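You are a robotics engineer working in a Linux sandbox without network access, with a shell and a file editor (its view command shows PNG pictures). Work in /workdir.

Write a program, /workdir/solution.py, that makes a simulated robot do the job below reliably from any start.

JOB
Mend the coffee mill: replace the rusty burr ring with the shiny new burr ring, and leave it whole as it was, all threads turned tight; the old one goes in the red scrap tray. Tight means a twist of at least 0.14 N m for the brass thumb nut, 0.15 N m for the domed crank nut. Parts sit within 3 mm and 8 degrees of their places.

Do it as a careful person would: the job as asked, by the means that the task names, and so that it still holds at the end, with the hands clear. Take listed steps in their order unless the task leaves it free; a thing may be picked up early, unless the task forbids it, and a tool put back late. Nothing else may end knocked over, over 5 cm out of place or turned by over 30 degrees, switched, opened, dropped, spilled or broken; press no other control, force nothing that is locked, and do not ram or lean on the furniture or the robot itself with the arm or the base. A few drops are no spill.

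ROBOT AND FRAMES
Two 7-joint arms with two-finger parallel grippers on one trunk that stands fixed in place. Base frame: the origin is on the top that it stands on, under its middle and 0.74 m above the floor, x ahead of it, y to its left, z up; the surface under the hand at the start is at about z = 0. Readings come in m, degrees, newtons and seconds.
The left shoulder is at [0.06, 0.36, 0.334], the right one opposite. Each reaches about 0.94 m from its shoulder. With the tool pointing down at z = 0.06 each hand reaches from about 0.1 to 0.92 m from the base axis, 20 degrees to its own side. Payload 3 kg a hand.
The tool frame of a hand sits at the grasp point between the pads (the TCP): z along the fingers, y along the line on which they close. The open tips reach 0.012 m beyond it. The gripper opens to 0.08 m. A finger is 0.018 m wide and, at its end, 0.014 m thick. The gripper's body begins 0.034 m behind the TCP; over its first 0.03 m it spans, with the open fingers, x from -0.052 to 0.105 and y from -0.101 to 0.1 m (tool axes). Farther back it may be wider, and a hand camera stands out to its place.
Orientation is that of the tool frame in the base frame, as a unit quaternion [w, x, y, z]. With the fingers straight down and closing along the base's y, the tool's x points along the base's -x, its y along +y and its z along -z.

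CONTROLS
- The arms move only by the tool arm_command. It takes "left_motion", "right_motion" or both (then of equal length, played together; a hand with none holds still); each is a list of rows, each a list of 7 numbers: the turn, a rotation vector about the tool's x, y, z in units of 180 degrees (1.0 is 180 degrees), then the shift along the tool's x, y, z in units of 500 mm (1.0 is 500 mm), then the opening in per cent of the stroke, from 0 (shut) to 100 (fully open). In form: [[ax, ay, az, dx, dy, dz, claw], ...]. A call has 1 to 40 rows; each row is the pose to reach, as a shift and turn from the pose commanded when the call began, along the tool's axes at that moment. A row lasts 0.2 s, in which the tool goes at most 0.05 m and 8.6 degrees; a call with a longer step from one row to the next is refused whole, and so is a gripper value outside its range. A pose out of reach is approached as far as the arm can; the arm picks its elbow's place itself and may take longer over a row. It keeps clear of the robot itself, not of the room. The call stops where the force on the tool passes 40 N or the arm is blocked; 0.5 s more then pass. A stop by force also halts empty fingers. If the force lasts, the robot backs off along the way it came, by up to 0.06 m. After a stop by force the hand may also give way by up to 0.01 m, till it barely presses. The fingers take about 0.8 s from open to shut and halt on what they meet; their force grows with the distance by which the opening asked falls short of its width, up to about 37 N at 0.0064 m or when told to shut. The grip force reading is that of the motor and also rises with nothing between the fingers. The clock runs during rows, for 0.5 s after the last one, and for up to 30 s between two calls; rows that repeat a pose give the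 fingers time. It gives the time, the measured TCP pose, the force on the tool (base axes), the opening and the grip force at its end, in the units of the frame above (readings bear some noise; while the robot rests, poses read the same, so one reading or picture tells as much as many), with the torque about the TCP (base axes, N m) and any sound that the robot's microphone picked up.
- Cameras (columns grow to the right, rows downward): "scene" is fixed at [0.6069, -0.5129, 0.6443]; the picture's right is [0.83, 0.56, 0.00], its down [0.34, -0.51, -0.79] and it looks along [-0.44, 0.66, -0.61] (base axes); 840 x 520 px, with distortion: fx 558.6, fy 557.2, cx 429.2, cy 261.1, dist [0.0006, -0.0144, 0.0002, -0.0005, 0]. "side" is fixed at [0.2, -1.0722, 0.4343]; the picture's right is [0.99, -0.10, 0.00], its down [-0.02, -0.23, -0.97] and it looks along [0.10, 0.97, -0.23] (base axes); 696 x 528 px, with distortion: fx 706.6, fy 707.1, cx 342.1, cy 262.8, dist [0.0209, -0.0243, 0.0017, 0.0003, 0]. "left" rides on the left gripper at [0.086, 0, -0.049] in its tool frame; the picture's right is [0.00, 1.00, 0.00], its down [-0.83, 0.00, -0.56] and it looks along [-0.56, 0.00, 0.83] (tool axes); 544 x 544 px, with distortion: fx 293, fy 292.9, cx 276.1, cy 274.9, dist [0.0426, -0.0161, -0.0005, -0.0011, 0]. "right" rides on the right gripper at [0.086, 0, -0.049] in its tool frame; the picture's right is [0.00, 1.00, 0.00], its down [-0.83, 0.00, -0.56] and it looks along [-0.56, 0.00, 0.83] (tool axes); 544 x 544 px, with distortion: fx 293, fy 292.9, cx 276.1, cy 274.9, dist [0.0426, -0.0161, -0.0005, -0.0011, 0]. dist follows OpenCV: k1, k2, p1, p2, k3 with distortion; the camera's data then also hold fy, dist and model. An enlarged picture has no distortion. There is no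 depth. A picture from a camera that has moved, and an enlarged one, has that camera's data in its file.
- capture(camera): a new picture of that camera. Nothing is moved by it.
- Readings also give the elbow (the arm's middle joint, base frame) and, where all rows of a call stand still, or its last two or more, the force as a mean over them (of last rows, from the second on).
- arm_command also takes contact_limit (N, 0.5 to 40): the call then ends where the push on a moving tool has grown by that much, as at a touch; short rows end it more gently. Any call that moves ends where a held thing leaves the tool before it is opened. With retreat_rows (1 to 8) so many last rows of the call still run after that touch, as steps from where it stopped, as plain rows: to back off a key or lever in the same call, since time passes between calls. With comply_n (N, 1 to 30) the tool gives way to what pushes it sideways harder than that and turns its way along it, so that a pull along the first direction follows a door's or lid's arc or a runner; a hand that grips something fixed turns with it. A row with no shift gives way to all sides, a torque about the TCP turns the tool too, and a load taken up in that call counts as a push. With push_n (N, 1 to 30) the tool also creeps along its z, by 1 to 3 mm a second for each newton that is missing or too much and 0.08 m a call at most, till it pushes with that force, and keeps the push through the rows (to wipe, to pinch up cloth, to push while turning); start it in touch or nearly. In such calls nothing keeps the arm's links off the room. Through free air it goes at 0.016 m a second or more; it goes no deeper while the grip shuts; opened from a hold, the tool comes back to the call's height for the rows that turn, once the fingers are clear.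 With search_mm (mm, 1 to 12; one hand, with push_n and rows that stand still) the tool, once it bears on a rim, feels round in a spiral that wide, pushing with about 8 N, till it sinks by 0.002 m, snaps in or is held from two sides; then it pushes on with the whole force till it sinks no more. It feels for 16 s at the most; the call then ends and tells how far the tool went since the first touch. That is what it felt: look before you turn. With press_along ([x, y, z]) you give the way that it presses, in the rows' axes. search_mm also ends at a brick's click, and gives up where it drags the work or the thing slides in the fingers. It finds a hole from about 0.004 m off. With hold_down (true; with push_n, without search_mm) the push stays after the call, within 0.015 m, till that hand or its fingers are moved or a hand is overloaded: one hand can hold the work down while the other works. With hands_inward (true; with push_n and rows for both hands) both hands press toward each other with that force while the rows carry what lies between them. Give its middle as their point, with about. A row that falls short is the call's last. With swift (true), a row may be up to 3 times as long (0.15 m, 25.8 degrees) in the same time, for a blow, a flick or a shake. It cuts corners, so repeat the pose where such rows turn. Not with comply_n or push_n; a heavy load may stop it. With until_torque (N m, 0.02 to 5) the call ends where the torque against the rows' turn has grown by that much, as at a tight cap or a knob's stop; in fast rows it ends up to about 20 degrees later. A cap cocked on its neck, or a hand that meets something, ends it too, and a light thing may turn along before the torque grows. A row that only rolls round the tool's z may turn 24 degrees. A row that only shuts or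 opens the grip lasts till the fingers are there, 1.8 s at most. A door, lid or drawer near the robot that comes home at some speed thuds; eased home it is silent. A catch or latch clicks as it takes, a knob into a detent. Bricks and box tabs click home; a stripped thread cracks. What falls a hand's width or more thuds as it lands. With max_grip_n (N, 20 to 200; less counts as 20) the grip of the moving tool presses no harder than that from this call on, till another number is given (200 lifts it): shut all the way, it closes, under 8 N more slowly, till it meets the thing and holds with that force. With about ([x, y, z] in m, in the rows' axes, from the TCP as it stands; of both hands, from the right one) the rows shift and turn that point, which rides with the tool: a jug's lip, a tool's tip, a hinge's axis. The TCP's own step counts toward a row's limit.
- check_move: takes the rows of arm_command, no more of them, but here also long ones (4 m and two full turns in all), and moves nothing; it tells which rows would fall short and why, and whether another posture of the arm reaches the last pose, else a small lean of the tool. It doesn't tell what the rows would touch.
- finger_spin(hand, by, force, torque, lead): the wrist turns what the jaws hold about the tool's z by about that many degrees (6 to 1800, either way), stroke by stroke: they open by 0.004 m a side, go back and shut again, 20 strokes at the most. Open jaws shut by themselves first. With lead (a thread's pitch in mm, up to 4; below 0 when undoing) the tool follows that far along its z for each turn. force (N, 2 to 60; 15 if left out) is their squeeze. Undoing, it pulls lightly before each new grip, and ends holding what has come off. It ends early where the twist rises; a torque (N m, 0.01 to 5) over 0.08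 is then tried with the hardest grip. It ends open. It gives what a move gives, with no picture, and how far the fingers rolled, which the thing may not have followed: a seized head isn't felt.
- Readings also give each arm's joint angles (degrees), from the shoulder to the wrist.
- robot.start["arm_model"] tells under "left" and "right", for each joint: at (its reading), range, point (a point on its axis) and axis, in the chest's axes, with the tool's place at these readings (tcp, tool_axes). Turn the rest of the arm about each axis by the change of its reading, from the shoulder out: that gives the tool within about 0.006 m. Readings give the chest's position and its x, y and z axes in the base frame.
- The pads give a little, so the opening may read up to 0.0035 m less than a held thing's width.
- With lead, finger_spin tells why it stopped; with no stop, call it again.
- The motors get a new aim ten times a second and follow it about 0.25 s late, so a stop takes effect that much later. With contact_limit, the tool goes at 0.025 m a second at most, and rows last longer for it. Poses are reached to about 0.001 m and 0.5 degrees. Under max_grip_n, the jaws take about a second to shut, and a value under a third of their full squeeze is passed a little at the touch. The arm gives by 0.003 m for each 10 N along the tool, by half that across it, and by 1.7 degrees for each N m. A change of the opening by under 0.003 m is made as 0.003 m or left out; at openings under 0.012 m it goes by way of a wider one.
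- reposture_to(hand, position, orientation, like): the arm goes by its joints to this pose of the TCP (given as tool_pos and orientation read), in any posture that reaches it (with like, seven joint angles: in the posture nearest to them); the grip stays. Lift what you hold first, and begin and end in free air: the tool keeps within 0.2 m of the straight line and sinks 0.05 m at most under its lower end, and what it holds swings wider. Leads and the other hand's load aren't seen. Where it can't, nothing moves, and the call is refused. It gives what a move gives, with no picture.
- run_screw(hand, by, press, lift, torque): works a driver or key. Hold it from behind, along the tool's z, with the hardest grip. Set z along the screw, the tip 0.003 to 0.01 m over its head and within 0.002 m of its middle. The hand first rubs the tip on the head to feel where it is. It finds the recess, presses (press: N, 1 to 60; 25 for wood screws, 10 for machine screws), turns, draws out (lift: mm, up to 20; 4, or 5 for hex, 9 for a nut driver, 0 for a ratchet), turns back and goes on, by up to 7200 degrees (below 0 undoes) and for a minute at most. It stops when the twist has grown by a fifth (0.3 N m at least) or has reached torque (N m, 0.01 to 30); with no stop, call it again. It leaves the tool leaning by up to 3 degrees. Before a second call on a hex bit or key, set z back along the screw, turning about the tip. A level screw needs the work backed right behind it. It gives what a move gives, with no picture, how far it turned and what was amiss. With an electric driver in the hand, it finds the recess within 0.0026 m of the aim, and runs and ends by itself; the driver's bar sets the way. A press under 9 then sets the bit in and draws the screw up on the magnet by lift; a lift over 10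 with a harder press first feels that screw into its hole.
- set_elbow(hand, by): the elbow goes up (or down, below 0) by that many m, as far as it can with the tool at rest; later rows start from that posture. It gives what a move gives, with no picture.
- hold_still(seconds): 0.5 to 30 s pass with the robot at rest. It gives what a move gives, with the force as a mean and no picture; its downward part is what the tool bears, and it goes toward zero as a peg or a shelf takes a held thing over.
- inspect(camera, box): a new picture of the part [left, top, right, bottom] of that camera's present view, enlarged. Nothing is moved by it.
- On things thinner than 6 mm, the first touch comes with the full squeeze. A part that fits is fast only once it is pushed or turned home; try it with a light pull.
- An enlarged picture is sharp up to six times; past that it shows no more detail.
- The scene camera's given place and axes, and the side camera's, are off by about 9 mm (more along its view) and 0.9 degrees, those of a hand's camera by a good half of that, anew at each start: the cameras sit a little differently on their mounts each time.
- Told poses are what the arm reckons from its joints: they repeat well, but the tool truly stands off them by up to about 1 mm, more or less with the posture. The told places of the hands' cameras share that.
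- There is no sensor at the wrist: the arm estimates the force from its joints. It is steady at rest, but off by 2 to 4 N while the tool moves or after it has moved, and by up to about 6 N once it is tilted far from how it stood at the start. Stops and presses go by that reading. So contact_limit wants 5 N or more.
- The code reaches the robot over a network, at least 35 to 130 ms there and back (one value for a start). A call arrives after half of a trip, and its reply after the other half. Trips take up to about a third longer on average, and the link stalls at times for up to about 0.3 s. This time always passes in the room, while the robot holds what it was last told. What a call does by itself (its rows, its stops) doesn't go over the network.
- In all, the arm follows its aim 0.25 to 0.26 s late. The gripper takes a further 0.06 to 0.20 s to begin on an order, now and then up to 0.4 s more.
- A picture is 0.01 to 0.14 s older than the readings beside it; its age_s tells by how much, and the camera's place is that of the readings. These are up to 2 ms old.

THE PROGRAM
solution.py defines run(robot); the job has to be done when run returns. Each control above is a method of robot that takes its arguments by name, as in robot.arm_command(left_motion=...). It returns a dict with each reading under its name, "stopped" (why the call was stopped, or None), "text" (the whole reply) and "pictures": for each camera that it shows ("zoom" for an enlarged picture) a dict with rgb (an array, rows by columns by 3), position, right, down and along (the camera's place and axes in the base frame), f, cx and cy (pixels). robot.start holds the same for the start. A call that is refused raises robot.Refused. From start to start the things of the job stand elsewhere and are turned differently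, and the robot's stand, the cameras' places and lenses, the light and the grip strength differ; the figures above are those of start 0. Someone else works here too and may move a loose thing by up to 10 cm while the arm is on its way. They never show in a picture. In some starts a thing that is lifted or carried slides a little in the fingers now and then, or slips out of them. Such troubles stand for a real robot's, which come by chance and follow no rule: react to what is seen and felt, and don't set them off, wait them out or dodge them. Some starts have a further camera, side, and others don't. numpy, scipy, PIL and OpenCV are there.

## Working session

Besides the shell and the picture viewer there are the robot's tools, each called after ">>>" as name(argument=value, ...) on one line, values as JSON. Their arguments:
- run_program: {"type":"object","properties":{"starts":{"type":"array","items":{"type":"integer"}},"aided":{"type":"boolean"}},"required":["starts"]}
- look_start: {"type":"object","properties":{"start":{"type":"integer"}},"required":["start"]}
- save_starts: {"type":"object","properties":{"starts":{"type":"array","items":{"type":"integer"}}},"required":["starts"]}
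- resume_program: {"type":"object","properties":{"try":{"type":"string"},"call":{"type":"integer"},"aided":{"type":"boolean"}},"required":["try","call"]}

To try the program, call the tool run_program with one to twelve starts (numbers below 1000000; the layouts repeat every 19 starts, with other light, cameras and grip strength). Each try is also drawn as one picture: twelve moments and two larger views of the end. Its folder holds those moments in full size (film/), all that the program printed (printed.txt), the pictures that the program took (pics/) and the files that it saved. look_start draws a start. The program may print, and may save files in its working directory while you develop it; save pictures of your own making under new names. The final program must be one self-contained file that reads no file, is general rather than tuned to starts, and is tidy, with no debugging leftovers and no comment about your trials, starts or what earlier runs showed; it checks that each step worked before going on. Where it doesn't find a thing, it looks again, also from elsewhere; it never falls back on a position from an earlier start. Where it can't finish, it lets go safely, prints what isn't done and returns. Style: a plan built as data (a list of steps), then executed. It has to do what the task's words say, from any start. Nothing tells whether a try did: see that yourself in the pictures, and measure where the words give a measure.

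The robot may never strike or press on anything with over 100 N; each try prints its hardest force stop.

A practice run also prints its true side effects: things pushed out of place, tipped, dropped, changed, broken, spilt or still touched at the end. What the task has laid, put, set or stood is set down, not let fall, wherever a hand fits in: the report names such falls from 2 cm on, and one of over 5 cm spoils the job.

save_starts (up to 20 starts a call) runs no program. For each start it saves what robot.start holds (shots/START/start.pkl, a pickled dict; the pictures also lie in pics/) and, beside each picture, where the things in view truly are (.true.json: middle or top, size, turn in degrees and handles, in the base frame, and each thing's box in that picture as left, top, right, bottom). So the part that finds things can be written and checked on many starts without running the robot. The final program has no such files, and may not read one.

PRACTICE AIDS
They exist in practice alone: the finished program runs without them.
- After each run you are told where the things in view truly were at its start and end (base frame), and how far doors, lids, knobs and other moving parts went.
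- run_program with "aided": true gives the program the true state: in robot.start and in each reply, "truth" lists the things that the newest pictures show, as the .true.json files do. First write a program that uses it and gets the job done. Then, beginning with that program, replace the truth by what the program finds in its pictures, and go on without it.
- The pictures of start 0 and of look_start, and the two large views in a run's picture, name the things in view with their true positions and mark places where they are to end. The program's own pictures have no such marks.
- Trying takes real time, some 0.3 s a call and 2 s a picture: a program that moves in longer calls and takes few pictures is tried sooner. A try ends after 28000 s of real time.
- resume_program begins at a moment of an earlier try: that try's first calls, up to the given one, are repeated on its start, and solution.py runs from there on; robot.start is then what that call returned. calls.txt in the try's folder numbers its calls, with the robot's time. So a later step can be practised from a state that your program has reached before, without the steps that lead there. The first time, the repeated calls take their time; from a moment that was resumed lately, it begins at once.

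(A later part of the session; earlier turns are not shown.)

```bash
cd /workdir; cat dev/a7_*.py dev/a8_*.py
```

```text
# ---------------------------------------------------------------- the things of the job

# hold: the tool in the part's frame; fits: whether the part can go into the mill in this grip
Grip = namedtuple('Grip', 'hold width drawback fits', defaults=[0.0, True])
# twist: what counts as tight (N m); floor: the rise under which the hand does not follow the nut down;
# sectors: (lowest, highest) tool yaws in the mill's frame that leave room for strokes
Thread = namedtuple('Thread', 'twist floor sectors')
# How a fallen part is met. rests: the (tip, roll) in which it may lie, besides upright;
# handle: the piece by which it is taken then; point: where on that piece
Fallen = namedtuple('Fallen', 'rests handle point')
# period: the turn after which it looks the same (0: round); spins: the turns that leave it as good as it was;
# entry: how far over its seat it is clear of the spindle or stud; play: how far over it it may be let go
Kind = namedtuple('Kind', 'shape colours period spins grips entry play fallen thread', defaults=[(0,), (), 0.0, 0.0, None, None])

ANY_SPIN, SQUARELY = range(0, 360, 15), Pose(0 * UP)
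RING_KIND = Kind(
    RING, RING_COLOURS, 180, (0, 180),
    [Grip(tool(0.024 * UP + 0.006 * heading(yaw), yaw, 45), 0.044 if yaw else 0.036, 0.45 * bool(yaw)) for yaw in (0, 105, 135)],
    0.096, 0.004, Fallen([(90, roll) for roll in (15, 45, 90, 135, 165)], RING, 0.013 * UP))
HOPPER_KIND = Kind(
    HOPPER, HOPPER_COLOURS, 180, (0,), [Grip(tool(0.055 * UP, yaw), 0.0638) for yaw in ANY_SPIN],
    0.089, 0.0035, Fallen([(87, 76), (87, 90), (87, 104), (180, 0)], CUP, 0.047 * UP))
CRANK_KIND = Kind(
    CRANK, CRANK_COLOURS, 360, (0,), [Grip(tool(0.014 * UP, yaw), 0.0193, 0.001 * abs(yaw)) for yaw in (0, 15, -15, 180, 165, -165)],
    0.032, 0.005, Fallen([(90, 90), (90, -90)], KNOB.at(KNOB_REACH, 0), vec(KNOB_REACH, 0, 0.026)))
KNOB_GRIPS = [Grip(tool(vec(KNOB_REACH, 0, 0.029), yaw), 0.023, 0.002 * abs(wrap(yaw, 180))) for yaw in (0, 30, -30, 150, 180, 210)]
THUMB_NUT_KIND = Kind(
    THUMB_NUT, THUMB_NUT_COLOURS, 0, ANY_SPIN, [Grip(tool(0.0135 * UP, 0), 0.0209)],
    0.018, 0.002, Fallen([(90, 0), (180, 0)], THUMB_NUT, 0.012 * UP),
    Thread(0.14, 0.0055, [(middle + low, middle + high) for middle in (STUD_BEARING, STUD_BEARING + 180)
                          for low, high in product(np.linspace(-47.5, 47.5, 5), repeat=2) if low < high]))
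DOME_NUT_KIND = Kind(
    DOME_NUT, DOME_NUT_COLOURS, 0, ANY_SPIN, [Grip(tool(0.0133 * UP, 0), 0.023)],
    0.018, 0.002, Fallen([(90, 0), (180, 0)], DOME_NUT, 0.012 * UP),
    Thread(0.15, 0.0, [(low, low + span) for span in (167, 119, 71, 47) for low in range(0, 360, 20)]))


def settled(pose):
    """Whether a thing with this pose stands upright on the table or in the tray."""
    return pose.tilt < 0.1 and pose.p[2] < TRAY_FLOOR + 1e-4


def righted(pose):
    """The pose that a leaning thing drops back into."""
    return standing(pose.p * [1, 1, 0], bearing(Rotation.align_vectors([UP], [pose.R[:, 2]])[0].apply(pose.R[:, 0])))


class Thing:
    """A thing on the table, or a part with its seat in the mill's frame.

    A part is fitted while it is on its spindle or stud, where it may stand askew or at a rise over its seat.
    It is astray from a fall till it has been seen standing upright again.
    """

    def __init__(self, name, kind, seat=None, fitted=False):
        self.name, self.kind, self.seat, self.fitted = name, kind, seat, fitted
        self.pose, self.met, self.known, self.astray = None, False, False, False
        self.rise, self.askew, self.shifts, self.spurned = 0.0, SQUARELY, 0, []
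        corners = kind.shape.corners
        self.middle = (corners.min(0) + corners.max(0)) / 2
        self.radius = np.linalg.norm(corners - self.middle, axis=1).max()

    @property
    def perch(self):
        """Its pose in the mill's frame while it is on its spindle or stud."""
        return (self.seat @ self.askew).raised(self.rise)

    @property
    def lift(self):
        """How far over its seated place the fingers take it on the mill."""
        return max(self.rise, self.kind.thread.floor) if self.kind.thread else self.rise

    def note_perch(self, off):
        """Notes that it is on its spindle or stud, at this pose against its seat."""
        yaw = wrap(off.yaw, self.kind.period) if self.kind.period else 0.0
        seated = np.hypot(*off.p[:2]) < 0.004 and off.p[2] < 0.0045 and off.tilt < 7 and abs(yaw) < 15
        self.fitted, self.astray, self.rise = True, False, 0.0 if seated else max(off.p[2], 0.001)
        self.askew = SQUARELY if seated or self.kind.thread else standing(off.p * [1, 1, 0], yaw)

    def laid(self, R):
        """The pose in which it touches the ground with these axes, its middle over the origin."""
        return Pose(-R @ self.middle * [1, 1, 0] - (self.kind.shape.corners @ R[2]).min() * UP, R)


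class Scene:
    """Where the things are believed to be."""

    def __init__(self):
        self.mill = Thing('coffee mill', Kind(BOX, BOX_COLOURS, 90))
        self.tray = Thing('scrap tray', Kind(TRAY, TRAY_COLOURS, 180))
        self.leaflet = Thing('leaflet', Kind(LEAFLET, LEAFLET_COLOURS, 360))
        self.parts = [Thing('domed nut', DOME_NUT_KIND, standing(0.161 * UP), True),
                      Thing('crank', CRANK_KIND, standing(0.147 * UP), True),
                      Thing('first thumb nut', THUMB_NUT_KIND, standing(STUDS[0] + 0.095 * UP), True),
                      Thing('second thumb nut', THUMB_NUT_KIND, standing(STUDS[1] + 0.095 * UP), True),
                      Thing('hopper', HOPPER_KIND, standing(PLATE_TOP * UP, STUD_BEARING), True),
                      Thing('rusty burr ring', RING_KIND._replace(colours=RUSTY_RING_COLOURS), standing(0.082 * UP), True),
                      Thing('new burr ring', RING_KIND, standing(0.082 * UP))]
        self.things = {thing.name: thing for thing in [self.mill, self.tray, self.leaflet] + self.parts}
        self.first_yaw, self.awkward_yaws = None, []

    def pose(self, thing):
        return self.mill.pose @ thing.perch if thing.fitted else thing.pose

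    def shape(self, thing, without=()):
        """A thing's shape in its own frame; the mill's takes in the parts that are on it."""
        parts = [part for part in self.parts if part.fitted and thing is self.mill and part not in without]
        return sum((part.kind.shape.placed(part.perch) for part in parts), thing.kind.shape)

    @property
    def loose(self):
        """The things that are not on their seats, nor in the hand, nor lost."""
        return [thing for thing in self.things.values() if thing.pose and not thing.fitted and (thing.known or not thing.astray)]

    def bulk(self, *without):
        """The shape of all that stands on the table but for some things."""
        return sum((self.shape(thing, without).placed(thing.pose) for thing in self.loose if thing not in without), Shape())

    def in_tray(self, points):
        return (np.abs(self.tray.pose.into(points)) < [0.055, 0.04, 0.03]).all(-1)


# ---------------------------------------------------------------- moving about

TRAVEL_HEIGHT, OVERVIEW_HEIGHT, HOVER = 0.26, 0.46, 0.06
READY = [0, -15, 0, 105, 0, 90, 0]

# inside: the part in the tool's frame; seen: the same as the last picture showed it
Load = namedtuple('Load', 'part grip inside seen')


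class Pilot:
    """Gets the working arm about the table, with the other one out of its way."""

    def __init__(self, robot):
        self.arm, self.idle = self.right, self.left = Arm(robot, 'right'), Arm(robot, 'left')
        self.scene, self.planner = Scene(), Planner(self.arm.chain)
        self.load, self.way_out = None, []

    @property
    def load_shape(self):
        return self.load.part.kind.shape.placed(self.load.inside) if self.load else Shape()

    def balls(self, width=None):
        return hand_balls(self.arm.width if width is None else width, self.load_shape)

    def stow_idle_arm(self):
        """Folds the idle arm up and turns it away from the mill."""
        idle, mill = self.idle, self.scene.mill.pose
        away = abs(bearing(idle.chain.shoulder - mill.p)) if mill else 140
        idle.fold([-np.clip(away, 100, 160), 25, 0, 50, 0, 95, 0])
        self.planner.mind(idle.chain, idle.joints)

    def change_arms(self):
        self.rise(0.4)
        self.arm.fold(READY)
        self.arm, self.idle, self.planner = self.idle, self.arm, Planner(self.idle.chain)
        self.stow_idle_arm()
        self.arm.fold(READY)

    def rise(self, height=TRAVEL_HEIGHT):
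        """Backs out the way the hand came, and goes up to a height."""
        arm = self.arm
        while self.way_out:
            step = self.way_out[-1] - arm.aim.p
            if step[2] > 0.002:
                arm.insist(arm.go(arm.aim.shifted(step if np.hypot(*step[:2]) > 0.02 else step * UP)) or arm.stopped == 'out of reach')
            self.way_out.pop()
        if arm.aim.p[2] < height - 0.002:
            arm.insist(arm.go(arm.aim.at_height(height)) or arm.stopped == 'out of reach')

    def ease_wrist(self):
        """Rolls the hand away from the ends of its range."""
        arm = self.arm
        back = np.degrees(arm.chain.limits[6].mean() - arm.joints[6]) * (arm.chain.axes[6] @ arm.chain.tcp.R[:, 2])
        arm.go(arm.aim @ Pose(0 * UP, turn('z', np.clip(back, -30, 30))))

    def swings(self, route):
        """Ways by the joints to a pose over the start of a route, as (room, height, pose, posture), the roomy ones first."""
        arm, chain, things, swings = self.arm, self.arm.chain, self.scene.bulk(), []
        for aside, height in product((0, 0.08), TRAVEL_HEIGHT + np.array([0, 0.06, 0.12, 0.18])):
            over = route.path[0].at_height(max(height, route.path[0].p[2])).shifted(aside * heading(-50))
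            start, up = chain.solve(arm.aim.at_height(max(height, arm.aim.p[2])), arm.joints[None])
            goal, reached = chain.solve(over, route.posture[None])
            if up[0] and reached[0]:
                swings.append((self.planner.swing_room(start[0], goal[0], self.balls(), things), height, over, goal[0]))
        return sorted(swings, key=lambda swing: -min(swing[0], 0.03))

    def travel(self, route):
        """Goes up, over the things and to the first pose of a route; a wide swing is made in stages."""
        arm = self.arm
        self.rise()
        for stages in (1, 3):
            swings = self.swings(route)
            for _, height, over, posture in swings if stages == 1 else [swing for swing in swings[:1] if swing[0] > 0.015]:
                self.rise(height)
                stops = np.degrees(np.linspace(arm.joints, posture, stages + 1)[1:-1])
                if all(arm.fold(stop) and not arm.stopped for stop in stops) and arm.swing(over, posture):
                    arm.insist(not arm.stopped)
                    return arm.go(route.path[0]) or arm.insist(arm.stopped == 'out of reach')
        self.rise(min(arm.aim.p[2] + 0.04, OVERVIEW_HEIGHT))
        self.ease_wrist()
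        return False

    def routes(self, options, width=None, spared=(), planner=None):
        """The usable ones of some paths, best first; the hand may come close to the spared things."""
        return (planner or self.planner).routes(options, self.balls(width), self.scene.bulk(), self.scene.bulk(*spared))

    def ease(self, options, width=None, spared=(), planner=None):
        """The merit of the best of some paths."""
        return max((route.merit for route in self.routes(options, width, spared, planner)), default=HOPELESS)

    def begin(self, options, width=None, spared=()):
        """Brings the tool to the start of the best of some paths, and gives that route."""
        for _ in range(8):
            routes = self.routes(options, width, spared)
            if not routes:
                break
            path = routes[0].path
            if self.travel(routes[0]) and self.arm.reaches(path):
                self.way_out = [pose.p for pose in path[:np.argmin([pose.p[2] for pose in path])]]
                return routes[0]
            options = [option for option in options if option[1] is not path]
        raise NoWay('the hand finds no way there')


# ---------------------------------------------------------------- looking for things

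OVERVIEW_PLACES = [vec(0.27, -0.15), vec(0.27, 0.19), vec(0.42, 0.0), vec(0.2, 0.03), vec(0.4, 0.36), vec(0.42, -0.36)]
GOOD_COLOUR, GOOD_MATCH, SURE_MATCH, GOOD_EVIDENCE, SURE_EVIDENCE = 0.7, 0.33, 0.53, 0.27, 0.38
ROUND_ON_TABLE = ON_TABLE * [1, 1, 1, 1, 1, 0]
SEARCH_REACH = 0.07
LEDGES = (0.092, 0.144)


def on_mill(point):
    return point[2] > 0.06


class Finder(Pilot):
    """Keeps the scene up to date with the camera of the working hand."""

    def __init__(self, robot):
        super().__init__(robot)
        self.overviews, self.bare = [], np.zeros(PLAN_GRID.shape[:2], bool)

    def go_over(self, place):
        """Holds the camera high over a place, looking down."""
        self.begin([(0.004 * abs(yaw - 10) + 0.46 - height + 2 * short,
                     [tool(vec(*place[:2], height) + (0.06 - short) * heading(yaw), yaw, 22 - 140 * short)], None)
                    for yaw in range(-80, 131, 30) for height in (OVERVIEW_HEIGHT, 0.38) for short in (0, 0.15)])
        self.arm.insist(self.arm.go(self.arm.aim, None if self.load else FULL_OPENING))

    def add_overview(self, place):
        self.go_over(place)
        self.overviews.append(self.arm.look(load=self.load_shape))

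    def in_the_way(self, thing):
        """All that may hide a thing."""
        return self.scene.bulk(thing) + self.planner.body + self.planner.own_pedestal

    def look_at(self, thing, pose=None):
        return self.arm.look((pose or self.scene.pose(thing)).out(thing.middle), 1.7 * thing.radius + 0.03, self.load_shape)

    def views_from(self, poses, look):
        views = []
        for pose in poses:
            self.arm.insist(self.arm.go(pose, rest=1))
            views.append(look())
        return views

    def best_match(self, thing, views, guesses, reach):
        """The pose near one of the guesses that the pictures bear out best, and its support."""
        shape, others = self.scene.shape(thing), self.in_the_way(thing)

        def fit(guess, reach):
            if settled(guess):
                return match(views, shape, guess, ON_TABLE if thing.kind.period else ROUND_ON_TABLE, reach, others)
            level = standing(guess.out(thing.middle))
            found, support = match(views, shape.placed(level.inv() @ guess), level, ADRIFT, reach, others)
            found = found @ level.inv() @ guess
            ground = TRAY_FLOOR * self.scene.in_tray(found.p)
            stands = found.tilt < 8 and abs(found.p[2] - ground) < 0.004
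            return fit(righted(found).raised(ground), reach) if stands else (found, support)

        return fit(max((fit(guess, reach) for guess in guesses), key=lambda found: found[1])[0], 0.002)

    def guesses(self, thing, least=GOOD_COLOUR):
        """Places in the overviews that have a thing's colours."""
        period = 0 if thing.radius < 0.04 else thing.kind.period
        found = colour_search(self.overviews, thing.kind.colours, period, self.in_the_way(thing))
        return [guess for score, guess in found if score > least]

    def identify(self, thing, guess):
        """Looks closely at a place and notes the thing's pose if it stands there."""
        self.go_over(guess.p)
        period = thing.kind.period or 360
        spins = range(0, period, 20) if thing.kind.period and thing.radius < 0.04 else range(0, 360, period)
        if thing.met and thing.radius > 0.04:
            spins = [thing.pose.yaw - guess.yaw + wrap(guess.yaw - thing.pose.yaw, period)]
        pose, support = self.best_match(thing, [self.look_at(thing, guess)], [guess.spun(spin) for spin in spins], 0.007)
        if support > GOOD_MATCH:
            thing.pose, thing.known, thing.met = pose, True, True
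        return thing.known

    def seek(self, thing, afresh):
        """Searches for an upright thing: over the place where it last was, then from other places."""
        if afresh:
            self.overviews = []
        if thing.met and self.identify(thing, thing.pose):
            return
        for place in [None] * (not afresh) + ([thing.pose.p] if thing.pose else []) + OVERVIEW_PLACES:
            if place is not None:
                self.add_overview(place)
            if any(self.identify(thing, guess) for guess in self.guesses(thing)):
                return

    def find(self, thing, afresh=True):
        thing.known = False
        if not thing.astray:
            self.seek(thing, afresh)
        if not thing.known and thing.met and thing.kind.fallen:
            self.hunt(thing)
        if not thing.known:
            raise Trouble(f'the {thing.name} was not found')

    def measure(self, thing, poses):
        """Looks at a thing from some poses and notes where exactly it is; it has to be about where it was believed."""
        views, believed = self.views_from(poses, partial(self.look_at, thing)), thing.pose
        pose, support = self.best_match(thing, views, [believed], 0.005)
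        if support < SURE_MATCH:
            shifted = [believed.shifted(0.007 * heading(way)).spun(spin) for way in range(0, 360, 90) for spin in (-6, 6)]
            pose, support = self.best_match(thing, views, [pose] + shifted, 0.007)
        thing.known = support > GOOD_MATCH
        if thing.astray or thing.kind.fallen and support < SURE_MATCH:
            score = evidence(views, thing.kind.shape.placed(pose), self.in_the_way(thing))
            other, other_score = self.locate(thing, views, believed.out(thing.middle), 0.015)
            if other_score > max(score + 0.08, GOOD_EVIDENCE):
                pose, thing.known = other, True
            elif thing.astray:
                thing.known = score > 0.6 * GOOD_EVIDENCE and thing.known
        if not thing.known:
            raise Trouble(f'the {thing.name} is not where it was')
        thing.pose, thing.astray = pose, not settled(pose)
        if np.linalg.norm(pose.p - believed.p) > 0.008 or pose.angle_to(believed) > 12 or settled(pose) != settled(believed):
            raise Trouble(f'the {thing.name} has moved')

    # ---- parts that have fallen

    def resting_places(self, part, spot, reach):
        """Patches of points round a spot, on the table or up on the mill, each with a way in which a part could lie there."""
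        others, step = self.in_the_way(part), part.radius / 10
        offsets = np.arange(-reach, reach + step, step)
        strips = np.array_split(offsets, 1 + len(offsets) // 24)
        for xs, ys, level in product(strips, strips, LEDGES if on_mill(spot) else [0]):
            points = layer(spot[:2] + list(product(xs, ys)), level)
            points[:, 2] += TRAY_FLOOR * self.scene.in_tray(points)
            points = points[(others.distance(points + 0.01 * UP) > 0.004) & ((others.distance(points - 0.005 * UP) < 0.006) | (not level))]
            for tip, roll in [(0, 0), *part.kind.fallen.rests] if len(points) else []:
                yield points, part.laid(turn('y', tip) @ turn('z', roll))
        if on_mill(spot):
            near = np.arange(-0.006, 0.0061, 0.002)
            yield (self.scene.mill.pose @ part.seat).out(list(product(near, near, np.arange(0, 0.021, 0.002)))), SQUARELY

    def locate(self, part, views, spot, reach):
        """The likeliest pose of a part round a spot, however it lies, and the evidence for it."""
        shape, others, step, rough, found = part.kind.shape, self.in_the_way(part), part.radius / 10, [], []
        for points, laid in self.resting_places(part, spot, reach):
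            yaws = range(0, 360, 10) if part.kind.period or 1 < laid.tilt < 179 else [0]
            score, place = edge_scan(views, shape.placed(laid), points, yaws, step)
            rough.append((score, place @ laid))
        guesses = [guess for _, guess in sorted(rough, key=lambda item: -item[0])[:8]]
        for guess in guesses + [guess.raised(0.005) for guess in guesses if settled(guess)]:
            pose, _ = self.best_match(part, views, [guess], 2 * step)
            found.append((pose, evidence(views, shape.placed(pose), others)))
        return max(found, key=lambda item: item[1] + 0.06 * settled(item[0]), default=(None, 0.0))

    def views_round(self, part, spot):
        """Two slanting pictures of the ground round a spot, from sides on which little hides it."""
        others, options = self.in_the_way(part), []
        probes = spot + layer(np.r_[disc(0.02, 6), disc(0.05, 10)], 0.01)
        probes = probes[others.distance(probes) > 0]
        for back, first, (drawback, apart) in product((0.12, 0.04), range(0, 360, 30), ((0, 90), (0.1, 60), (0.5, 30))):
            path = [tool(spot * [1, 1, 0.5] + TRAVEL_HEIGHT * UP - back * heading(yaw), yaw) for yaw in (first, first + apart)]
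            hidden = sum(others.hides(probes, (pose @ self.arm.mount).p).sum() for pose in path)
            options.append((drawback + 3 * (0.12 - back) + 0.15 * hidden, path, None))
        path = self.begin(options, FULL_OPENING).path
        self.arm.insist(self.arm.grip(FULL_OPENING))
        return self.views_from(path, partial(self.arm.look, spot, 2 * (SEARCH_REACH + part.radius)))

    def spots_to_search(self, part):
        """Where a lost part may be: on the mill or under the place of its fall, where its colours show, or farther round."""
        mill, lost_at = self.scene.mill.pose.p, part.pose.out(part.middle) * [1, 1, 0]
        if level_gap(lost_at, mill) < 0.13 and on_mill(part.pose.p):
            yield mill + 0.11 * UP
        yield lost_at
        self.overviews = []
        for place in [lost_at] + OVERVIEW_PLACES[:2]:
            with suppress(NoWay):
                self.add_overview(place)
        yield from [guess.out(part.middle) * [1, 1, 0] for guess in self.guesses(part, 0.5)]
        yield from [lost_at + 0.12 * heading(way) for way in range(0, 360, 60)]

    def hunt(self, part):
        """Searches for a part that may lie any way up, and notes how it lies if it is found."""
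        pose, score, part.astray = None, GOOD_EVIDENCE, True
        for spot in self.spots_to_search(part):
            with suppress(NoWay):
                found = self.locate(part, self.views_round(part, spot), spot, SEARCH_REACH)
                pose, score = found if found[1] > score else (pose, score)
            if score > SURE_EVIDENCE:
                break
        if pose:
            part.pose, part.known = pose, True
            off = (self.scene.mill.pose @ part.seat).inv() @ pose
            if np.hypot(*off.p[:2]) < 0.011 and -0.004 < off.p[2] < (0.009 if part.kind.thread else 0.025) and off.tilt < 20:
                part.note_perch(off)

    # ---- the first look round

    def calibrate(self):
        """Finds how the camera sits on the hand from three views of the whole mill."""
        arm, mill = self.arm, self.scene.mill
        facing = bearing(mill.pose.p - arm.chain.shoulder)
        route = self.begin([(0.002 * abs(first + 30) + 0.01 * (70 - step) + 2 * (height - 0.24),
                             [tool(mill.pose.p + height * UP, facing + first + i * step) for i in range(3)], None)
                            for first in range(-90, 61, 30) for step in (70, 50) for height in (0.24, 0.29)])
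        views = self.views_from(route.path, partial(arm.look, mill.pose.p + 0.12 * UP, 0.23))
        for shift in [0 * UP] + [reach * heading(way) for reach in (0.008, 0.016) for way in range(0, 360, 60)]:
            fits = []
            for spin in range(0, 360, 90) if arm is self.right else [0]:
                pose = mill.pose.shifted(shift).spun(spin)
                for view in views:
                    view.mount = NOMINAL_MOUNT
                for reach in (0.024, 0.012, 0.004):
                    pose, support = match(views, self.scene.shape(mill), pose, ON_TABLE, reach, mount_play=MOUNT_PLAY)
                fits.append((support, pose, views[0].mount))
            support, pose, mount = max(fits, key=lambda fit: fit[0])
            if support > 0.55:
                mill.pose, arm.mount = pose if arm is self.right else mill.pose, mount
                return
        raise Trouble('the camera could not be set up on the mill')

    def survey(self):
        """Puts the left arm away, finds the things and sets up the camera."""
        scene = self.scene
        if not self.overviews:
            self.idle.go(self.idle.aim.raised(0.06))
            self.rise(0.44)
            self.stow_idle_arm()
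        self.overviews, scene.mill.met = [], False
        for place in OVERVIEW_PLACES:
            self.add_overview(place)
            for thing in (scene.mill, scene.leaflet):
                thing.pose = (self.guesses(thing) or [None])[0]
            if len(self.overviews) > 1 and scene.mill.pose and scene.leaflet.pose:
                break
        self.find(scene.mill, afresh=False)
        self.stow_idle_arm()
        self.calibrate()
        scene.first_yaw = scene.mill.pose.yaw
        for view in self.overviews:
            view.mount = self.arm.mount
            bare = (colour_maps(view)['bare'] > 0.5) & ~covered(view, view.hand)
            pixels = view.pixels(np.dstack([PLAN_GRID, np.zeros(self.bare.shape)])).astype(np.float32)
            self.bare |= cv2.remap(bare.astype(np.uint8), pixels, None, cv2.INTER_NEAREST) > 0
        scene.leaflet.pose = (self.guesses(scene.leaflet) or [scene.leaflet.pose])[0]
        self.find(scene.tray, afresh=False)
        self.find(scene.things['new burr ring'], afresh=False)
```

```bash
cd /workdir; sed -n 1,330p dev/a9_*.py
```

```text
# ---------------------------------------------------------------- handling the parts

# (drawback, turn of the hand for a second look) and (drawback, sideways shift at the top of the way in)
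SIDE_LOOKS = ((0, 60), (0.02, -60), (0.3, 0))
SLANTS = [(1 + reach, reach * heading(way)) for reach in (0.09, 0.18) for way in range(0, 360, 45)]
TILTS = (-24, -12, 0, 15, 30, 42)
OVER_SPINDLE = 0.2
STROKE_GAP, RELEASE_GAP, APPROACH_GAP = 0.009, 0.014, 0.018
TABLE_MIDDLE = vec(0.33, -0.02)
TWIST_MARGIN = 1.3
AWKWARD = 0.3
# For a part in the fingers: how far a picture may shift and tip it, and how much of that is taken for noise
JUST_GRIPPED = np.array([[0.002, 0.0005, 0.001, 0.01, 0.15, 0.03], [0.0015, 1, 0.002, 1, 0.025, 1]])
CARRIED = np.array([[0, 0.0005, 0.004, 0.01, 0.15, 0.03], [0, 1, 0, 1, 0.04, 1]])

# How the hand meets a seat: the part's pose there, its grip, the poses to look from and the sweep of a stroke
Visit = namedtuple('Visit', 'seat grip looks sweep')


def upright(pose):
    return pose.tilt > 170


def table_options(place, spins, grips):
    """Ways to a loose part at a place; the choice is (spin, grip, looks)."""
    options = []
    for grip in grips:
        for spin in spins if grip.fits else (0,):
            down = place.spun(spin) @ grip.hold
            top, hover = down.at_height(TRAVEL_HEIGHT), down.raised(HOVER)
            for drawback, side in SIDE_LOOKS if upright(down) else [(0.1, 0)]:
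                looks = [hover.spun(side)] * bool(side) + [hover]
                options.append((drawback + grip.drawback, [top.spun(side), *looks, down, top], (spin, grip, looks)))
            options += [(drawback + grip.drawback, [top.shifted(slant), hover, down], (spin, grip, [hover]))
                        for drawback, slant in SLANTS * (not on_mill(down.p))]
    return options


def above_seat(part, down):
    """The tool pose over `down` at which a part is clear of the mill."""
    return down.at_height(max(OVER_SPINDLE, down.p[2] + part.kind.entry + 0.01))


def attitude(part, inside):
    """The most upright pose in which a hand that holds a part like this can put it on the table."""
    poses = [part.laid(R) for R in [np.eye(3)] + [tool(0 * UP, 0, tilt).R @ inside.R for tilt in TILTS]]
    return min(poses, key=lambda pose: pose.tilt + 360 * (not clears_ground(pose @ inside.inv())))


def makeshift_grips(part):
    """Grips on a part as it lies, good for carrying it only; from the best of them it can be stood up."""
    pose, (_, handle, point), grips = part.pose, part.kind.fallen, []
    shape, handle, point = part.kind.shape.placed(pose), pose.out(handle.corners), pose.out(point)
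    ground = shape.corners[:, 2].min()
    point[2] = max(point[2] + 0.004, ground + 0.016, handle[:, 2].max() - 0.022)
    yaws = (bearing(pose.R[:, 2]) if 20 < pose.tilt < 160 else pose.yaw) + np.arange(0, 360, 15)
    across = np.array([(handle - point) @ heading(yaw + 90) for yaw in yaws])
    widths = np.ptp(across, axis=1)
    steady = (widths < np.minimum(np.roll(widths, 1), np.roll(widths, -1)) + 0.0005) & (widths < 0.068)
    for i, tilt in product(np.flatnonzero(steady), (0, 42) if settled(pose) else TILTS):
        down = tool(point + (across[i].min() + widths[i] / 2) * heading(yaws[i] + 90), yaws[i], tilt)
        balls = hand_balls(widths[i] + APPROACH_GAP)
        if clears_ground(down, ground) and (shape.distance(down.out(balls[:, :3])) > balls[:, 3]).all():
            left = attitude(part, down.inv() @ pose).tilt
            grips.append(Grip(pose.inv() @ down, widths[i], 0.1 + 0.4 * (left > 30) + left / 300, False))
    return grips


def widest_opening(grips):
    return min(max((grip.width for grip in grips), default=0) + APPROACH_GAP, FULL_OPENING)


class Handler(Finder):
    """Takes parts up, turns nuts and puts parts down."""

    def mill_options(self, part, grips, undoing, sweep=0):
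        """Ways to a part's seat; the choice is a visit with the seat in the mill's frame."""
        mill, thread, options = self.scene.mill.pose, part.kind.thread, []
        turns = [(spin, sweep) for spin in part.kind.spins]
        if thread:
            turns = [(low, high - low) if undoing else (high, low - high) for low, high in thread.sectors]
        widest = max(abs(sweep) for _, sweep in turns)
        for (spin, sweep), grip in product(turns, grips):
            seat = (part.seat @ part.askew).spun(spin)
            down = mill @ seat.raised(thread.floor if thread else 0) @ grip.hold
            top, over = above_seat(part, down), Pose(mill.p + TRAVEL_HEIGHT * UP, down.R)
            way_out = [pose.spun(sweep) for pose in [down] + [top, over] * undoing]
            cramped = 0.9 * (1 - abs(sweep) / widest) + 0.8 * (abs(sweep) < 30) if thread else 0
            for drawback, side in SIDE_LOOKS if upright(down) else [(0, 0)]:
                looks = [over.spun(side)] * bool(side) + [over]
                options.append((drawback + grip.drawback + cramped, [*looks, top, down, *way_out], Visit(seat, grip, looks, sweep)))
        return options

    def visit(self, part, grips, undoing, sweep=0):
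        """Measures where the mill is, and goes over a part's seat."""
        mill = self.scene.mill
        if not mill.known:
            self.find(mill)
        try:
            visit = self.begin(self.mill_options(part, grips, undoing, sweep), grips[0].width, [mill]).choice
        except NoWay:
            self.scene.awkward_yaws.append(mill.pose.yaw)
            raise
        self.measure(mill, visit.looks)
        visit = visit._replace(seat=mill.pose @ visit.seat)
        if self.load:
            self.check_load()
        hold = self.load.inside.inv() if self.load else visit.grip.hold
        self.arm.insist(self.arm.go(above_seat(part, visit.seat @ hold)))
        return visit

    # ---- the fingers

    def holds(self, grip):
        width = self.arm.width
        return abs(width - grip.width) < 0.003 if grip.fits else 0.6 * grip.width < width < grip.width + 0.008

    def insist_on_load(self):
        if not self.holds(self.load.grip):
            raise Trouble(f'the {self.load.part.name} is not held as it was')

    def close_on(self, part, grip, pose):
        """Goes down round a part that has this pose and shuts the fingers on it."""
        arm, down = self.arm, pose @ grip.hold
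        opening = grip.width + (STROKE_GAP if part.fitted and part.kind.thread else APPROACH_GAP)
        arm.insist(arm.go(down.at_height(max(arm.aim.p[2], down.p[2])), opening))
        arm.insist(arm.go(down.raised(min(HOVER, arm.aim.p[2] - down.p[2]))))
        arm.insist(arm.go(down, shift=0.005, rest=1, contact_limit=12))
        arm.insist(arm.grip(0))
        if not self.holds(grip):
            part.known = False
            raise Trouble(f'the fingers missed the {part.name}')

    def take_up(self, part, grip, pose):
        """Notes that the part, which has this pose, is now in the fingers."""
        inside = Pose((self.arm.pose.inv() @ pose).p, grip.hold.inv().R)
        inside.p[1] = grip.hold.inv().p[1]
        part.pose, part.fitted, part.rise, part.askew, part.met = None, False, 0.0, SQUARELY, True
        self.load = Load(part, grip, inside, inside)
        self.check_load(JUST_GRIPPED)

    def check_load(self, play=CARRIED):
        """Looks at the held part, and allows for how it has slid or tipped in the fingers."""
        arm, (part, grip, inside, seen), (freedom, noise) = self.arm, self.load, play
        self.insist_on_load()
        view = arm.look((arm.pose @ inside).out(part.middle), 1.7 * part.radius + 0.03)
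        pivot = standing(view.tool.p, bearing(view.tool.R[:, 1]) - 90)
        level = pivot.inv() @ view.tool
        shape, things = part.kind.shape.placed(level @ seen), self.scene.bulk()
        starts = [pivot.nudged([0, 0, -sunk, 0, tip, 0])
                  for sunk in np.arange(-0.001, 0.016, 0.002) for tip in ((-0.09, 0, 0.09) if part.radius > 0.04 else (0,))]
        found, support = max((match([view], shape, start, freedom, 0.003, things) for start in starts),
                             key=lambda fit: fit[1] - 8 * abs(fit[0].p[2] - pivot.p[2]))
        change = pivot.inv() @ found
        if support > GOOD_MATCH:
            twist = np.r_[change.p, rotvec(change.R)]
            sure = SQUARELY.nudged(twist - np.clip(twist, -noise, noise))
            self.load = Load(part, grip, level.inv() @ sure @ level @ inside, level.inv() @ change @ level @ seen)

    def distrust_grip(self):
        """Marks the present grip as good for carrying only."""
        self.load = self.load._replace(grip=self.load.grip._replace(width=self.arm.width, fits=False))

    def shortfall(self, pose):
        """How far above a pose the held part stands."""
        return (self.arm.pose @ self.load.inside).p[2] - pose.p[2]

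    def lower(self, pose):
        """Lowers the held part slowly to a pose, or till it bears on something."""
        arm, goal = self.arm, (pose @ self.load.inside.inv()).raised(-0.001)
        for limit in (9, 12):
            arm.go(goal, shift=0.0018, rest=1, contact_limit=limit)
            self.insist_on_load()
            if not arm.stopped or self.shortfall(pose) < 0.0015 or arm.force[2] > 7:
                break

    def let_go(self, gap):
        (part, grip, inside, _), self.load = self.load, None
        part.pose, part.known, part.astray = self.arm.pose @ inside, grip.fits, not grip.fits
        self.arm.grip(max(grip.width, self.arm.width) + gap)

    # ---- threads

    def stroke(self, nut, now, start, steps):
        """Rows that open the fingers, go back to start, shut, and turn the nut by these steps."""
        gap, begin = nut.kind.grips[0].width + STROKE_GAP, start.raised(nut.lift)
        nut.rise = float(np.clip(nut.rise + PITCH * sum(steps) / 360, 0, THREAD_LENGTH))
        return ([(pose, gap) for pose in [now] + between(now, begin, ROW_SHIFT, ROW_ROLL)] +
                [(begin.spun(angle), 0) for angle in np.cumsum([0] + steps)])

    def spin(self, nut, start, sweep, turns):
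        """Turns a free-running nut, stroke by stroke, and ends holding it."""
        arm, count = self.arm, int(np.ceil(abs(sweep) / ROW_ROLL))
        strokes, per_call = int(np.ceil(360 * turns / abs(sweep))), MAX_ROWS // (2 * count + 3)
        for first in range(0, strokes, per_call):
            rows = []
            for _ in range(min(per_call, strokes - first)):
                rows += self.stroke(nut, rows[-1][0] if rows else arm.aim, start, [sweep / count] * count + [0])
            arm.insist(arm.play(rows))
            if not self.holds(nut.kind.grips[0]):
                self.scene.awkward_yaws.append(self.scene.mill.pose.yaw)
                raise Trouble(f'the fingers lost the {nut.name}')

    def unscrew(self, nut, start, sweep):
        """Undoes a nut till a light pull lifts it."""
        arm = self.arm
        for turns in [(THREAD_LENGTH - nut.rise) / PITCH + 0.6] + [0.7] * 4:
            self.spin(nut, start, sweep, turns)
            held = arm.aim
            arm.insist(arm.go(held.raised(0.004), shift=0.001, rest=2))
            if arm.sag > -0.002 and arm.force[2] > -7:
                return arm.insist(arm.go(held, rest=1))
            arm.insist(arm.go(held, shift=0.002))
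        raise Trouble(f'the {nut.name} does not come off')

    def tighten(self, nut, start, sweep):
        """Two slow strokes at the full squeeze, in which the pads slip once the nut is tight."""
        for _ in range(2):
            self.arm.insist(self.arm.play(self.stroke(nut, self.arm.aim, start, [-4.0] * int(min(abs(sweep), 44) / 4))))

    def screw_down(self, nut, start, sweep):
        """Runs a nut down its thread and tightens it till it withstands more than the twist that is asked for."""
        arm, gap = self.arm, nut.kind.grips[0].width + STROKE_GAP
        arm.insist(arm.go(start.raised(nut.lift)))
        self.spin(nut, start, sweep, max(nut.rise / PITCH - 0.1, 0))
        for rounds_left in range(12, 0, -1):
            self.tighten(nut, start, sweep)
            middle = start.raised(nut.lift).spun(np.clip(sweep / 2, -22, 0))
            arm.insist(arm.grip(gap) and arm.go(middle))
            tight = arm.resists(TWIST_MARGIN * nut.kind.thread.twist) or rounds_left < 5 and 'no room' in (arm.stopped or '')
            arm.insist(arm.grip(gap) and arm.go(middle))
            if tight:
                self.tighten(nut, start, sweep)
                return arm.insist(arm.grip(gap) and arm.go(start.raised(nut.lift)))
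        raise Trouble(f'the {nut.name} does not get tight')

    # ---- off the mill and onto it

    def take_off(self, part):
        arm = self.arm
        seat, grip, _, sweep = self.visit(part, part.kind.grips, True)
        self.close_on(part, grip, seat.raised(part.lift))
        if part.kind.thread:
            self.unscrew(part, seat @ grip.hold, sweep)
        self.take_up(part, grip, seat.spun(sweep).raised(part.rise))
        arm.insist(arm.go(arm.aim.raised(0.016), shift=0.002, contact_limit=14))
        arm.insist(arm.go(arm.aim.at_height(above_seat(part, seat @ grip.hold).p[2]), shift=0.008))

    def usable_grips(self, part):
        """The grips in which a part can be brought to its seat, each with its drawback there."""
        scene, grips = self.scene, []
        for grip in [grip for grip in part.kind.grips if grip.hold not in part.spurned] or part.kind.grips:
            routes = self.planner.routes(self.mill_options(part, [grip], False), hand_balls(grip.width),
                                         scene.bulk(part), scene.bulk(part, scene.mill))
            grips += [grip._replace(drawback=min(2 - route.merit, 0.7)) for route in routes[:1]]
        return grips or part.kind.grips

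    def insert(self, part):
        """Lowers the held part onto its seat, or a nut onto the start of its thread, and lets go of it."""
        arm = self.arm
        try:
            visit = self.visit(part, [self.load.grip], False)
        except NoWay:
            part.spurned.append(self.load.grip.hold)
            self.distrust_grip()
            raise
        rise = THREAD_LENGTH if part.kind.thread else 0
        rest = visit.seat.raised(rise)
        goal = rest @ self.load.inside.inv()
        arm.insist(arm.go(goal.raised(part.kind.entry - rise), shift=0.02))
        self.lower(rest)
        for attempt in range(4):
            if self.shortfall(rest) > 0.0015:
                arm.go(arm.aim, rest=4)
                self.check_load()
            if self.shortfall(rest) < part.kind.play:
                self.let_go(STROKE_GAP if part.kind.thread else 0.016)
                part.fitted, part.rise = True, rise
                return visit._replace(seat=visit.seat.shifted((part.pose.p - rest.p) * [1, 1, 0] * bool(attempt)))
            if attempt < 3:
                arm.feel_in()
        arm.insist(arm.go(arm.aim.at_height(goal.p[2] + part.kind.entry + 0.01), shift=0.003, contact_limit=14))
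        self.distrust_grip()
        raise Trouble(f'the {part.name} does not go home')

    def confirm(self, part, looks):
        """Makes sure by pictures that a part sits in its place on the mill, and gives its pose against its seat."""
        scene, mill = self.scene, self.scene.mill
        self.rise()
        views = self.views_from(looks, partial(self.look_at, mill)) + [self.look_at(part)]
        mill.pose, _ = self.best_match(mill, views[:-1], [mill.pose], 0.006)
        seat, others = mill.pose @ part.seat, scene.shape(mill, [part]).placed(mill.pose)
        freedom = ON_SEAT * [1, 1, 1, 1, 1, bool(part.kind.period)]
        starts = [seat.raised(rise).spun(spin) for rise in (0, 0.004, 0.008, 0.014)
                  for spin in ((-10, -5, 0, 5, 10) if part.kind is CRANK_KIND else (0,))]
        pose, support = max((match(views, part.kind.shape, start, freedom, 0.003, others) for start in starts), key=lambda fit: fit[1])
        if support < GOOD_MATCH:
            part.pose, part.fitted, part.known, part.astray = seat, False, False, True
            raise Trouble(f'the {part.name} is not on its seat')
        part.note_perch(seat.inv() @ pose)
        if part.rise:
            raise Trouble(f'the {part.name} is not right down')
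        return seat.inv() @ pose

    # ---- off the table and onto it

    def ease_of_taking(self, part, grips, planner=None):
        return self.ease(table_options(part.pose, part.kind.spins, grips), widest_opening(grips), [part], planner)

    def pick_up(self, part, grips):
        arm = self.arm
        spin, grip, looks = self.begin(table_options(part.pose, part.kind.spins, grips), widest_opening(grips), [part]).choice
        arm.insist(arm.grip(grip.width + APPROACH_GAP))
        self.measure(part, looks)
        if not grip.fits:
            grip = min(makeshift_grips(part), key=lambda other: (part.pose @ other.hold).angle_to(arm.aim), default=None)
            if not grip or (part.pose @ grip.hold).angle_to(arm.aim) > 18:
                raise Trouble(f'the {part.name} does not lie as it seemed to')
        self.close_on(part, grip, part.pose.spun(spin))
        self.take_up(part, grip, part.pose.spun(spin))
        arm.insist(arm.go(arm.aim.raised(0.03), shift=0.01))

    def free_places(self, part):
        """Places on the bare table, handy for the arm and away from other things, best first."""
        scene, cells = self.scene, np.dstack([PLAN_GRID, np.full(self.bare.shape, 0.015)])[::3, ::3]
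        room = cv2.distanceTransform(self.bare.astype(np.uint8), cv2.DIST_L2, 5)[::3, ::3] * CELL
        room = np.minimum(room, (self.planner.body + self.planner.own_pedestal + BACK_WALL).distance(cells) - 0.08)
        for thing in scene.loose:
```

```bash
cd /workdir; sed -n 331,620p dev/a9_*.py
```

```text
            margin = 0.05 if thing in (scene.mill, scene.leaflet) or thing.kind is RING_KIND else 0.01
            room = np.minimum(room, solid(thing.pose.out(thing.kind.shape.corners)).distance(cells) - margin)
        hopper = scene.things['hopper']
        for kept in self.free_places(hopper)[:1] if hopper.fitted and part is not hopper else []:
            room = np.minimum(room, np.linalg.norm(cells - kept, axis=2) - hopper.radius - 0.01)
        reach = np.linalg.norm((cells - self.right.chain.shoulder)[..., :2], axis=2)
        merit = (np.minimum(room - part.radius, 0.035) - 0.25 * np.maximum(np.abs(reach - 0.53) - 0.11, 0) -
                 0.06 * np.linalg.norm(cells - TABLE_MIDDLE, axis=2) - (room < part.radius - 0.02))
        places = []
        while len(places) < 8 and merit.max() > -0.5:
            places.append(cells[np.unravel_index(merit.argmax(), merit.shape)] * [1, 1, 0])
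            merit[np.linalg.norm(cells - places[-1], axis=2) < 0.05] = -1
        return places

    def placings(self, places, step=0.05):
        """Options for putting the held part down with its middle at one of these points, each a step worse than the last."""
        part, grip, inside, _ = self.load
        laid, options = part.laid(np.eye(3)) if grip.fits else attitude(part, inside), []
        for (rank, point), yaw in product(enumerate(places), range(0, 360, 30)):
            place = standing(point, yaw) @ laid
            down = place @ inside.inv()
            handy = abs(wrap(down.yaw + 180 - bearing(point - self.arm.chain.shoulder) - 30))
            options += [(drawback + step * rank + 0.001 * handy,
                         [down.at_height(TRAVEL_HEIGHT).shifted(slant), down.raised(HOVER), down.raised(0.003)], place)
                        for drawback, slant in [(0, 0 * UP)] + SLANTS * (rank == 0)]
        return options

    def set_down(self, options):
        """Puts the held part down at the best of some (drawback, path, place) options, and sees how it stands."""
        arm, (part, grip, _, _) = self.arm, self.load
        place = self.begin(options, grip.width + RELEASE_GAP).choice
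        self.check_load()
        goal = place @ self.load.inside.inv()
        arm.insist(arm.go(goal.raised(HOVER)))
        if arm.go(goal.raised(0.018), shift=0.005, contact_limit=10):
            self.lower(place.raised(0.001))
        if self.shortfall(place) > 0.003:
            self.check_load()
            self.lower(place.raised(0.001))
        if self.shortfall(place) > (0.006 if grip.fits else 0.025):
            self.bare &= np.linalg.norm(PLAN_GRID - place.p[:2], axis=2) > 0.02
            self.distrust_grip()
            raise Trouble(f'something is in the way under the {part.name}')
        self.let_go(RELEASE_GAP)
        if grip.fits:
            part.pose = standing(part.pose.p, part.pose.yaw).at_height(place.p[2])
            self.measure(part, [arm.aim.raised(HOVER)])
        else:
            self.find(part)

    def park(self):
        """Puts the held part on the table; a ring is turned so that it can be taken again in a grip that fits the mill."""
        part, grip = self.load.part, self.load.grip
        options = self.placings(self.free_places(part))
        if part.kind is RING_KIND and not grip.fits and self.arm is self.right:
            things, grips = self.scene.bulk(), self.usable_grips(part)
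            balls, ranked = hand_balls(widest_opening(grips)), []
            for drawback, path, place in [option for option in options if option[0] < 0.3]:
                ways = [way for way in table_options(righted(place), part.kind.spins, grips) if way[0] < 1]
                ranked += [(drawback - route.merit, path, place) for route in self.planner.routes(ways, balls, things, things)[:1]]
            options += ranked
        self.set_down(options)

    def hand_over(self):
        """Puts down what is held in a makeshift way or by the left hand, and makes the right arm the working one."""
        if self.load and (self.arm is self.left or not self.load.grip.fits):
            self.park()
        if self.arm is self.left:
            self.change_arms()

    def shift(self, part):
        """Moves a part to a handy place and stands it more upright, with the left hand if the right can hardly get at it."""
        grips = makeshift_grips(part) + [grip._replace(drawback=0) for grip in part.kind.grips if settled(part.pose)]
        part.shifts += 1
        ease = self.ease_of_taking(part, grips)
        rival = self.ease_of_taking(part, grips, Planner(self.idle.chain)) if ease <= AWKWARD else HOPELESS
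        if rival > HOPELESS and (ease == HOPELESS or (rival > ease) == bool(part.shifts % 2)):
            self.change_arms()
            if self.arm.mount is NOMINAL_MOUNT:
                self.calibrate()
        self.pick_up(part, grips)
        self.park()
        self.hand_over()

    def fetch(self, part, grips):
        """Takes a part in one of these grips from wherever and however it lies, unless it turns out to be on the mill."""
        for _ in range(5):
            if not part.known:
                self.find(part)
            if part.fitted:
                return
            if settled(part.pose) and self.ease_of_taking(part, grips) > (AWKWARD if part.shifts < 3 else HOPELESS):
                return self.pick_up(part, grips)
            self.shift(part)
        raise Trouble(f'the {part.name} can not be taken')


# ---------------------------------------------------------------- the steps of the job

SQUARE, TURNED_ENOUGH, AS_IT_STOOD = 2.5, 6, 15
HANDY_MILL, COST_OF_TURNING = 1.0, 0.4


class Mender(Handler):
    """Each step goes on from whatever state its part is in, so that it can be tried again."""

    def get_ready(self):
        """Sees to it that the right arm is at work, and that no fallen part lies on the mill where the hand can get at it."""
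        self.hand_over()
        for part in self.scene.parts:
            fallen = part.known and not part.fitted and not self.load and on_mill(part.pose.p)
            if fallen and part.shifts < 4 and self.ease_of_taking(part, makeshift_grips(part)) > AWKWARD:
                self.shift(part)

    def lay_aside(self, part):
        self.make_handy(part)
        if not (part.fitted or part.known or self.load):
            self.find(part)
        if part.fitted:
            self.take_off(part)
        if self.load:
            self.park()

    def scrap(self, part):
        scene = self.scene
        if not (part.fitted or self.load):
            self.find(scene.tray)
            self.find(part)
            if scene.in_tray(part.pose.out(part.middle)):
                return
            self.fetch(part, part.kind.grips)
        if part.fitted:
            self.take_off(part)
        self.find(scene.tray)
        self.set_down(self.placings([scene.tray.pose.out(vec(x, 0, TRAY_FLOOR)) for x in (0, 0.02, -0.02)], 0.6))

    def refit(self, part):
        thread = part.kind.thread
        self.make_handy(part)
        if not (part.fitted or self.load):
            self.fetch(part, self.usable_grips(part))
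        if part.fitted and part.rise and not thread:
            self.take_off(part)
        if self.load:
            visit = self.insert(part)
        else:
            visit = self.visit(part, part.kind.grips, False)
            if thread:
                self.close_on(part, visit.grip, visit.seat.raised(part.lift))
        if thread:
            self.screw_down(part, visit.seat @ visit.grip.hold, visit.sweep)
        self.confirm(part, visit.looks[::-1])

    def square_up(self, crank, lead=0.0):
        """Turns the crank by its knob to the middle of its play on the spindle, or `lead` degrees past that."""
        arm, mill, options = self.arm, self.scene.mill, []
        for grip, (drawback, side) in product(KNOB_GRIPS, SIDE_LOOKS):
            down = mill.pose @ crank.seat @ grip.hold
            looks = [Pose(mill.pose.p + TRAVEL_HEIGHT * UP, down.R).spun(spin) for spin in (side, 0)]
            options.append((drawback + grip.drawback, [*looks, down.at_height(TRAVEL_HEIGHT), down], (grip, looks)))
        grip, looks = self.begin(options, widest_opening(KNOB_GRIPS), [mill]).choice
        for _ in range(3):
            yaw = self.confirm(crank, looks).yaw
            if abs(yaw - lead) < SQUARE:
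                return
            self.close_on(crank, grip, mill.pose @ crank.seat.spun(yaw))
            arm.insist(arm.go(mill.pose @ crank.seat.spun(lead) @ grip.hold, shift=0.001, rest=2))
            arm.insist(arm.grip(grip.width + APPROACH_GAP))
        raise Trouble(f'the {crank.name} does not stay square')

    def turn_mill(self, yaw):
        """Turns the whole mill on the table by its hopper."""
        arm, mill, hopper = self.arm, self.scene.mill, self.scene.things['hopper']
        for _ in range(3):
            if not mill.known:
                self.find(mill)
            sweep = wrap(yaw - mill.pose.yaw)
            if abs(sweep) < TURNED_ENOUGH:
                return
            seat, grip, _, _ = self.visit(hopper, hopper.kind.grips, True, sweep)
            self.close_on(hopper, grip, seat)
            start = arm.aim
            done = arm.play([(pose, 0) for pose in between(start, start.spun(sweep), ROW_SHIFT, 4)])
            mill.pose, mill.known = mill.pose.spun(arm.pose.yaw - start.yaw), False
            arm.insist(done and arm.grip(FULL_OPENING))
        raise Trouble('the mill does not turn')

    def ease_if_turned(self, sweep):
        """The merit of the worst way to the thumb nuts and the ring, were the mill turned by so much."""
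        scene, mill = self.scene, self.scene.mill
        now, sides = mill.pose, np.concatenate([layer(rim(0.136, 0.136), z) for z in (0.005, 0.045, PLATE_TOP)])
        swept = np.array([now.spun(angle).out(sides) for angle in np.linspace(0, sweep, 10)])
        if sweep and self.in_the_way(mill).distance(swept).min() < 0.008:
            return HOPELESS
        mill.pose = now.spun(sweep)
        merits = [self.ease(self.mill_options(part, part.kind.grips, True), part.kind.grips[0].width, [mill])
                  for part in scene.parts if part.kind is THUMB_NUT_KIND or part.kind is RING_KIND]
        mill.pose = now
        return min(merits) - 0.5 * sum(abs(wrap(now.yaw + sweep - yaw)) < 15 for yaw in scene.awkward_yaws)

    def make_handy(self, part):
        """Ahead of the work on a thumb nut, turns the mill if the hand has too little room as it stands."""
        if part.kind is not THUMB_NUT_KIND or self.load:
            return
        merits = {0: self.ease_if_turned(0)}
        if merits[0] < HANDY_MILL:
            merits.update({sweep: self.ease_if_turned(sweep) - COST_OF_TURNING - 0.001 * abs(sweep) for sweep in (-90, -60, -30, 30, 60, 90)})
            self.turn_mill(self.scene.mill.pose.yaw + max(merits, key=merits.get))

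    def turn_back(self):
        if abs(wrap(self.scene.mill.pose.yaw - self.scene.first_yaw)) > AS_IT_STOOD:
            self.turn_mill(self.scene.first_yaw)

    # ---- when a step has gone wrong

    def recover(self):
        """Finds out whether the fingers still hold their load, gets the hand up and looks at what stood near it."""
        arm, low = self.arm, self.arm.pose.p[2] < 0.13
        if self.load:
            arm.grip(0)
            part, grip, inside, _ = self.load
            if arm.width < 0.6 * grip.width:
                part.pose, part.known, part.astray, self.load = arm.pose @ inside, False, True, None
            elif not self.holds(grip):
                self.distrust_grip()
        if not self.load and arm.width > 0.002:
            arm.grip(arm.width + STROKE_GAP)
        near = [thing for thing in self.scene.loose if low and thing.met and level_gap(thing.pose.p, arm.pose.p) < 0.15]
        arm.go(arm.aim.raised(0.02), shift=0.004)
        with suppress(Trouble):
            self.rise()
        for thing in near:
            with suppress(Trouble):
                self.find(thing)

    def withdraw(self):
        """Puts down what the fingers hold and lifts the hand clear."""
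        for _ in range(4):
            try:
                if self.load:
                    self.park()
                return self.rise(0.36)
            except (Trouble, self.arm.robot.Refused):
                self.recover()


# ---------------------------------------------------------------- the plan

PLAN = [
    ('find the things', Mender.survey, None),
    ('take off the', Mender.lay_aside, 'domed nut'),
    ('take off the', Mender.lay_aside, 'crank'),
    ('take off the', Mender.lay_aside, 'first thumb nut'),
    ('take off the', Mender.lay_aside, 'second thumb nut'),
    ('take off the', Mender.lay_aside, 'hopper'),
    ('scrap the', Mender.scrap, 'rusty burr ring'),
    ('fit the', Mender.refit, 'new burr ring'),
    ('fit the', Mender.refit, 'hopper'),
    ('screw on the', Mender.refit, 'first thumb nut'),
    ('screw on the', Mender.refit, 'second thumb nut'),
    ('stand the mill as it stood', Mender.turn_back, None),
    ('fit the', Mender.refit, 'crank'),
    ('screw on the', Mender.refit, 'domed nut'),
    ('turn back the', partial(Mender.square_up, lead=3), 'crank'),
    ('tighten the', Mender.refit, 'domed nut'),
    ('square up the', Mender.square_up, 'crank'),
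    ('check on the', Mender.scrap, 'rusty burr ring'),
]
ATTEMPTS = 8


def run(robot):
    mender = Mender(robot)
    for index, (words, action, name) in enumerate(PLAN):
        for _ in range(ATTEMPTS):
            try:
                mender.get_ready()
                action(mender, *[mender.scene.things[name]] if name else [])
                break
            except (Trouble, robot.Refused) as trouble:
                print(f'{words} {name or ""}: {trouble}')
                mender.recover()
        else:
            mender.withdraw()
            print('Not done:', '; '.join(f'{words} {name or ""}' for words, _, name in PLAN[index:]))
            return
    mender.withdraw()
    print('The mill is mended.')
```

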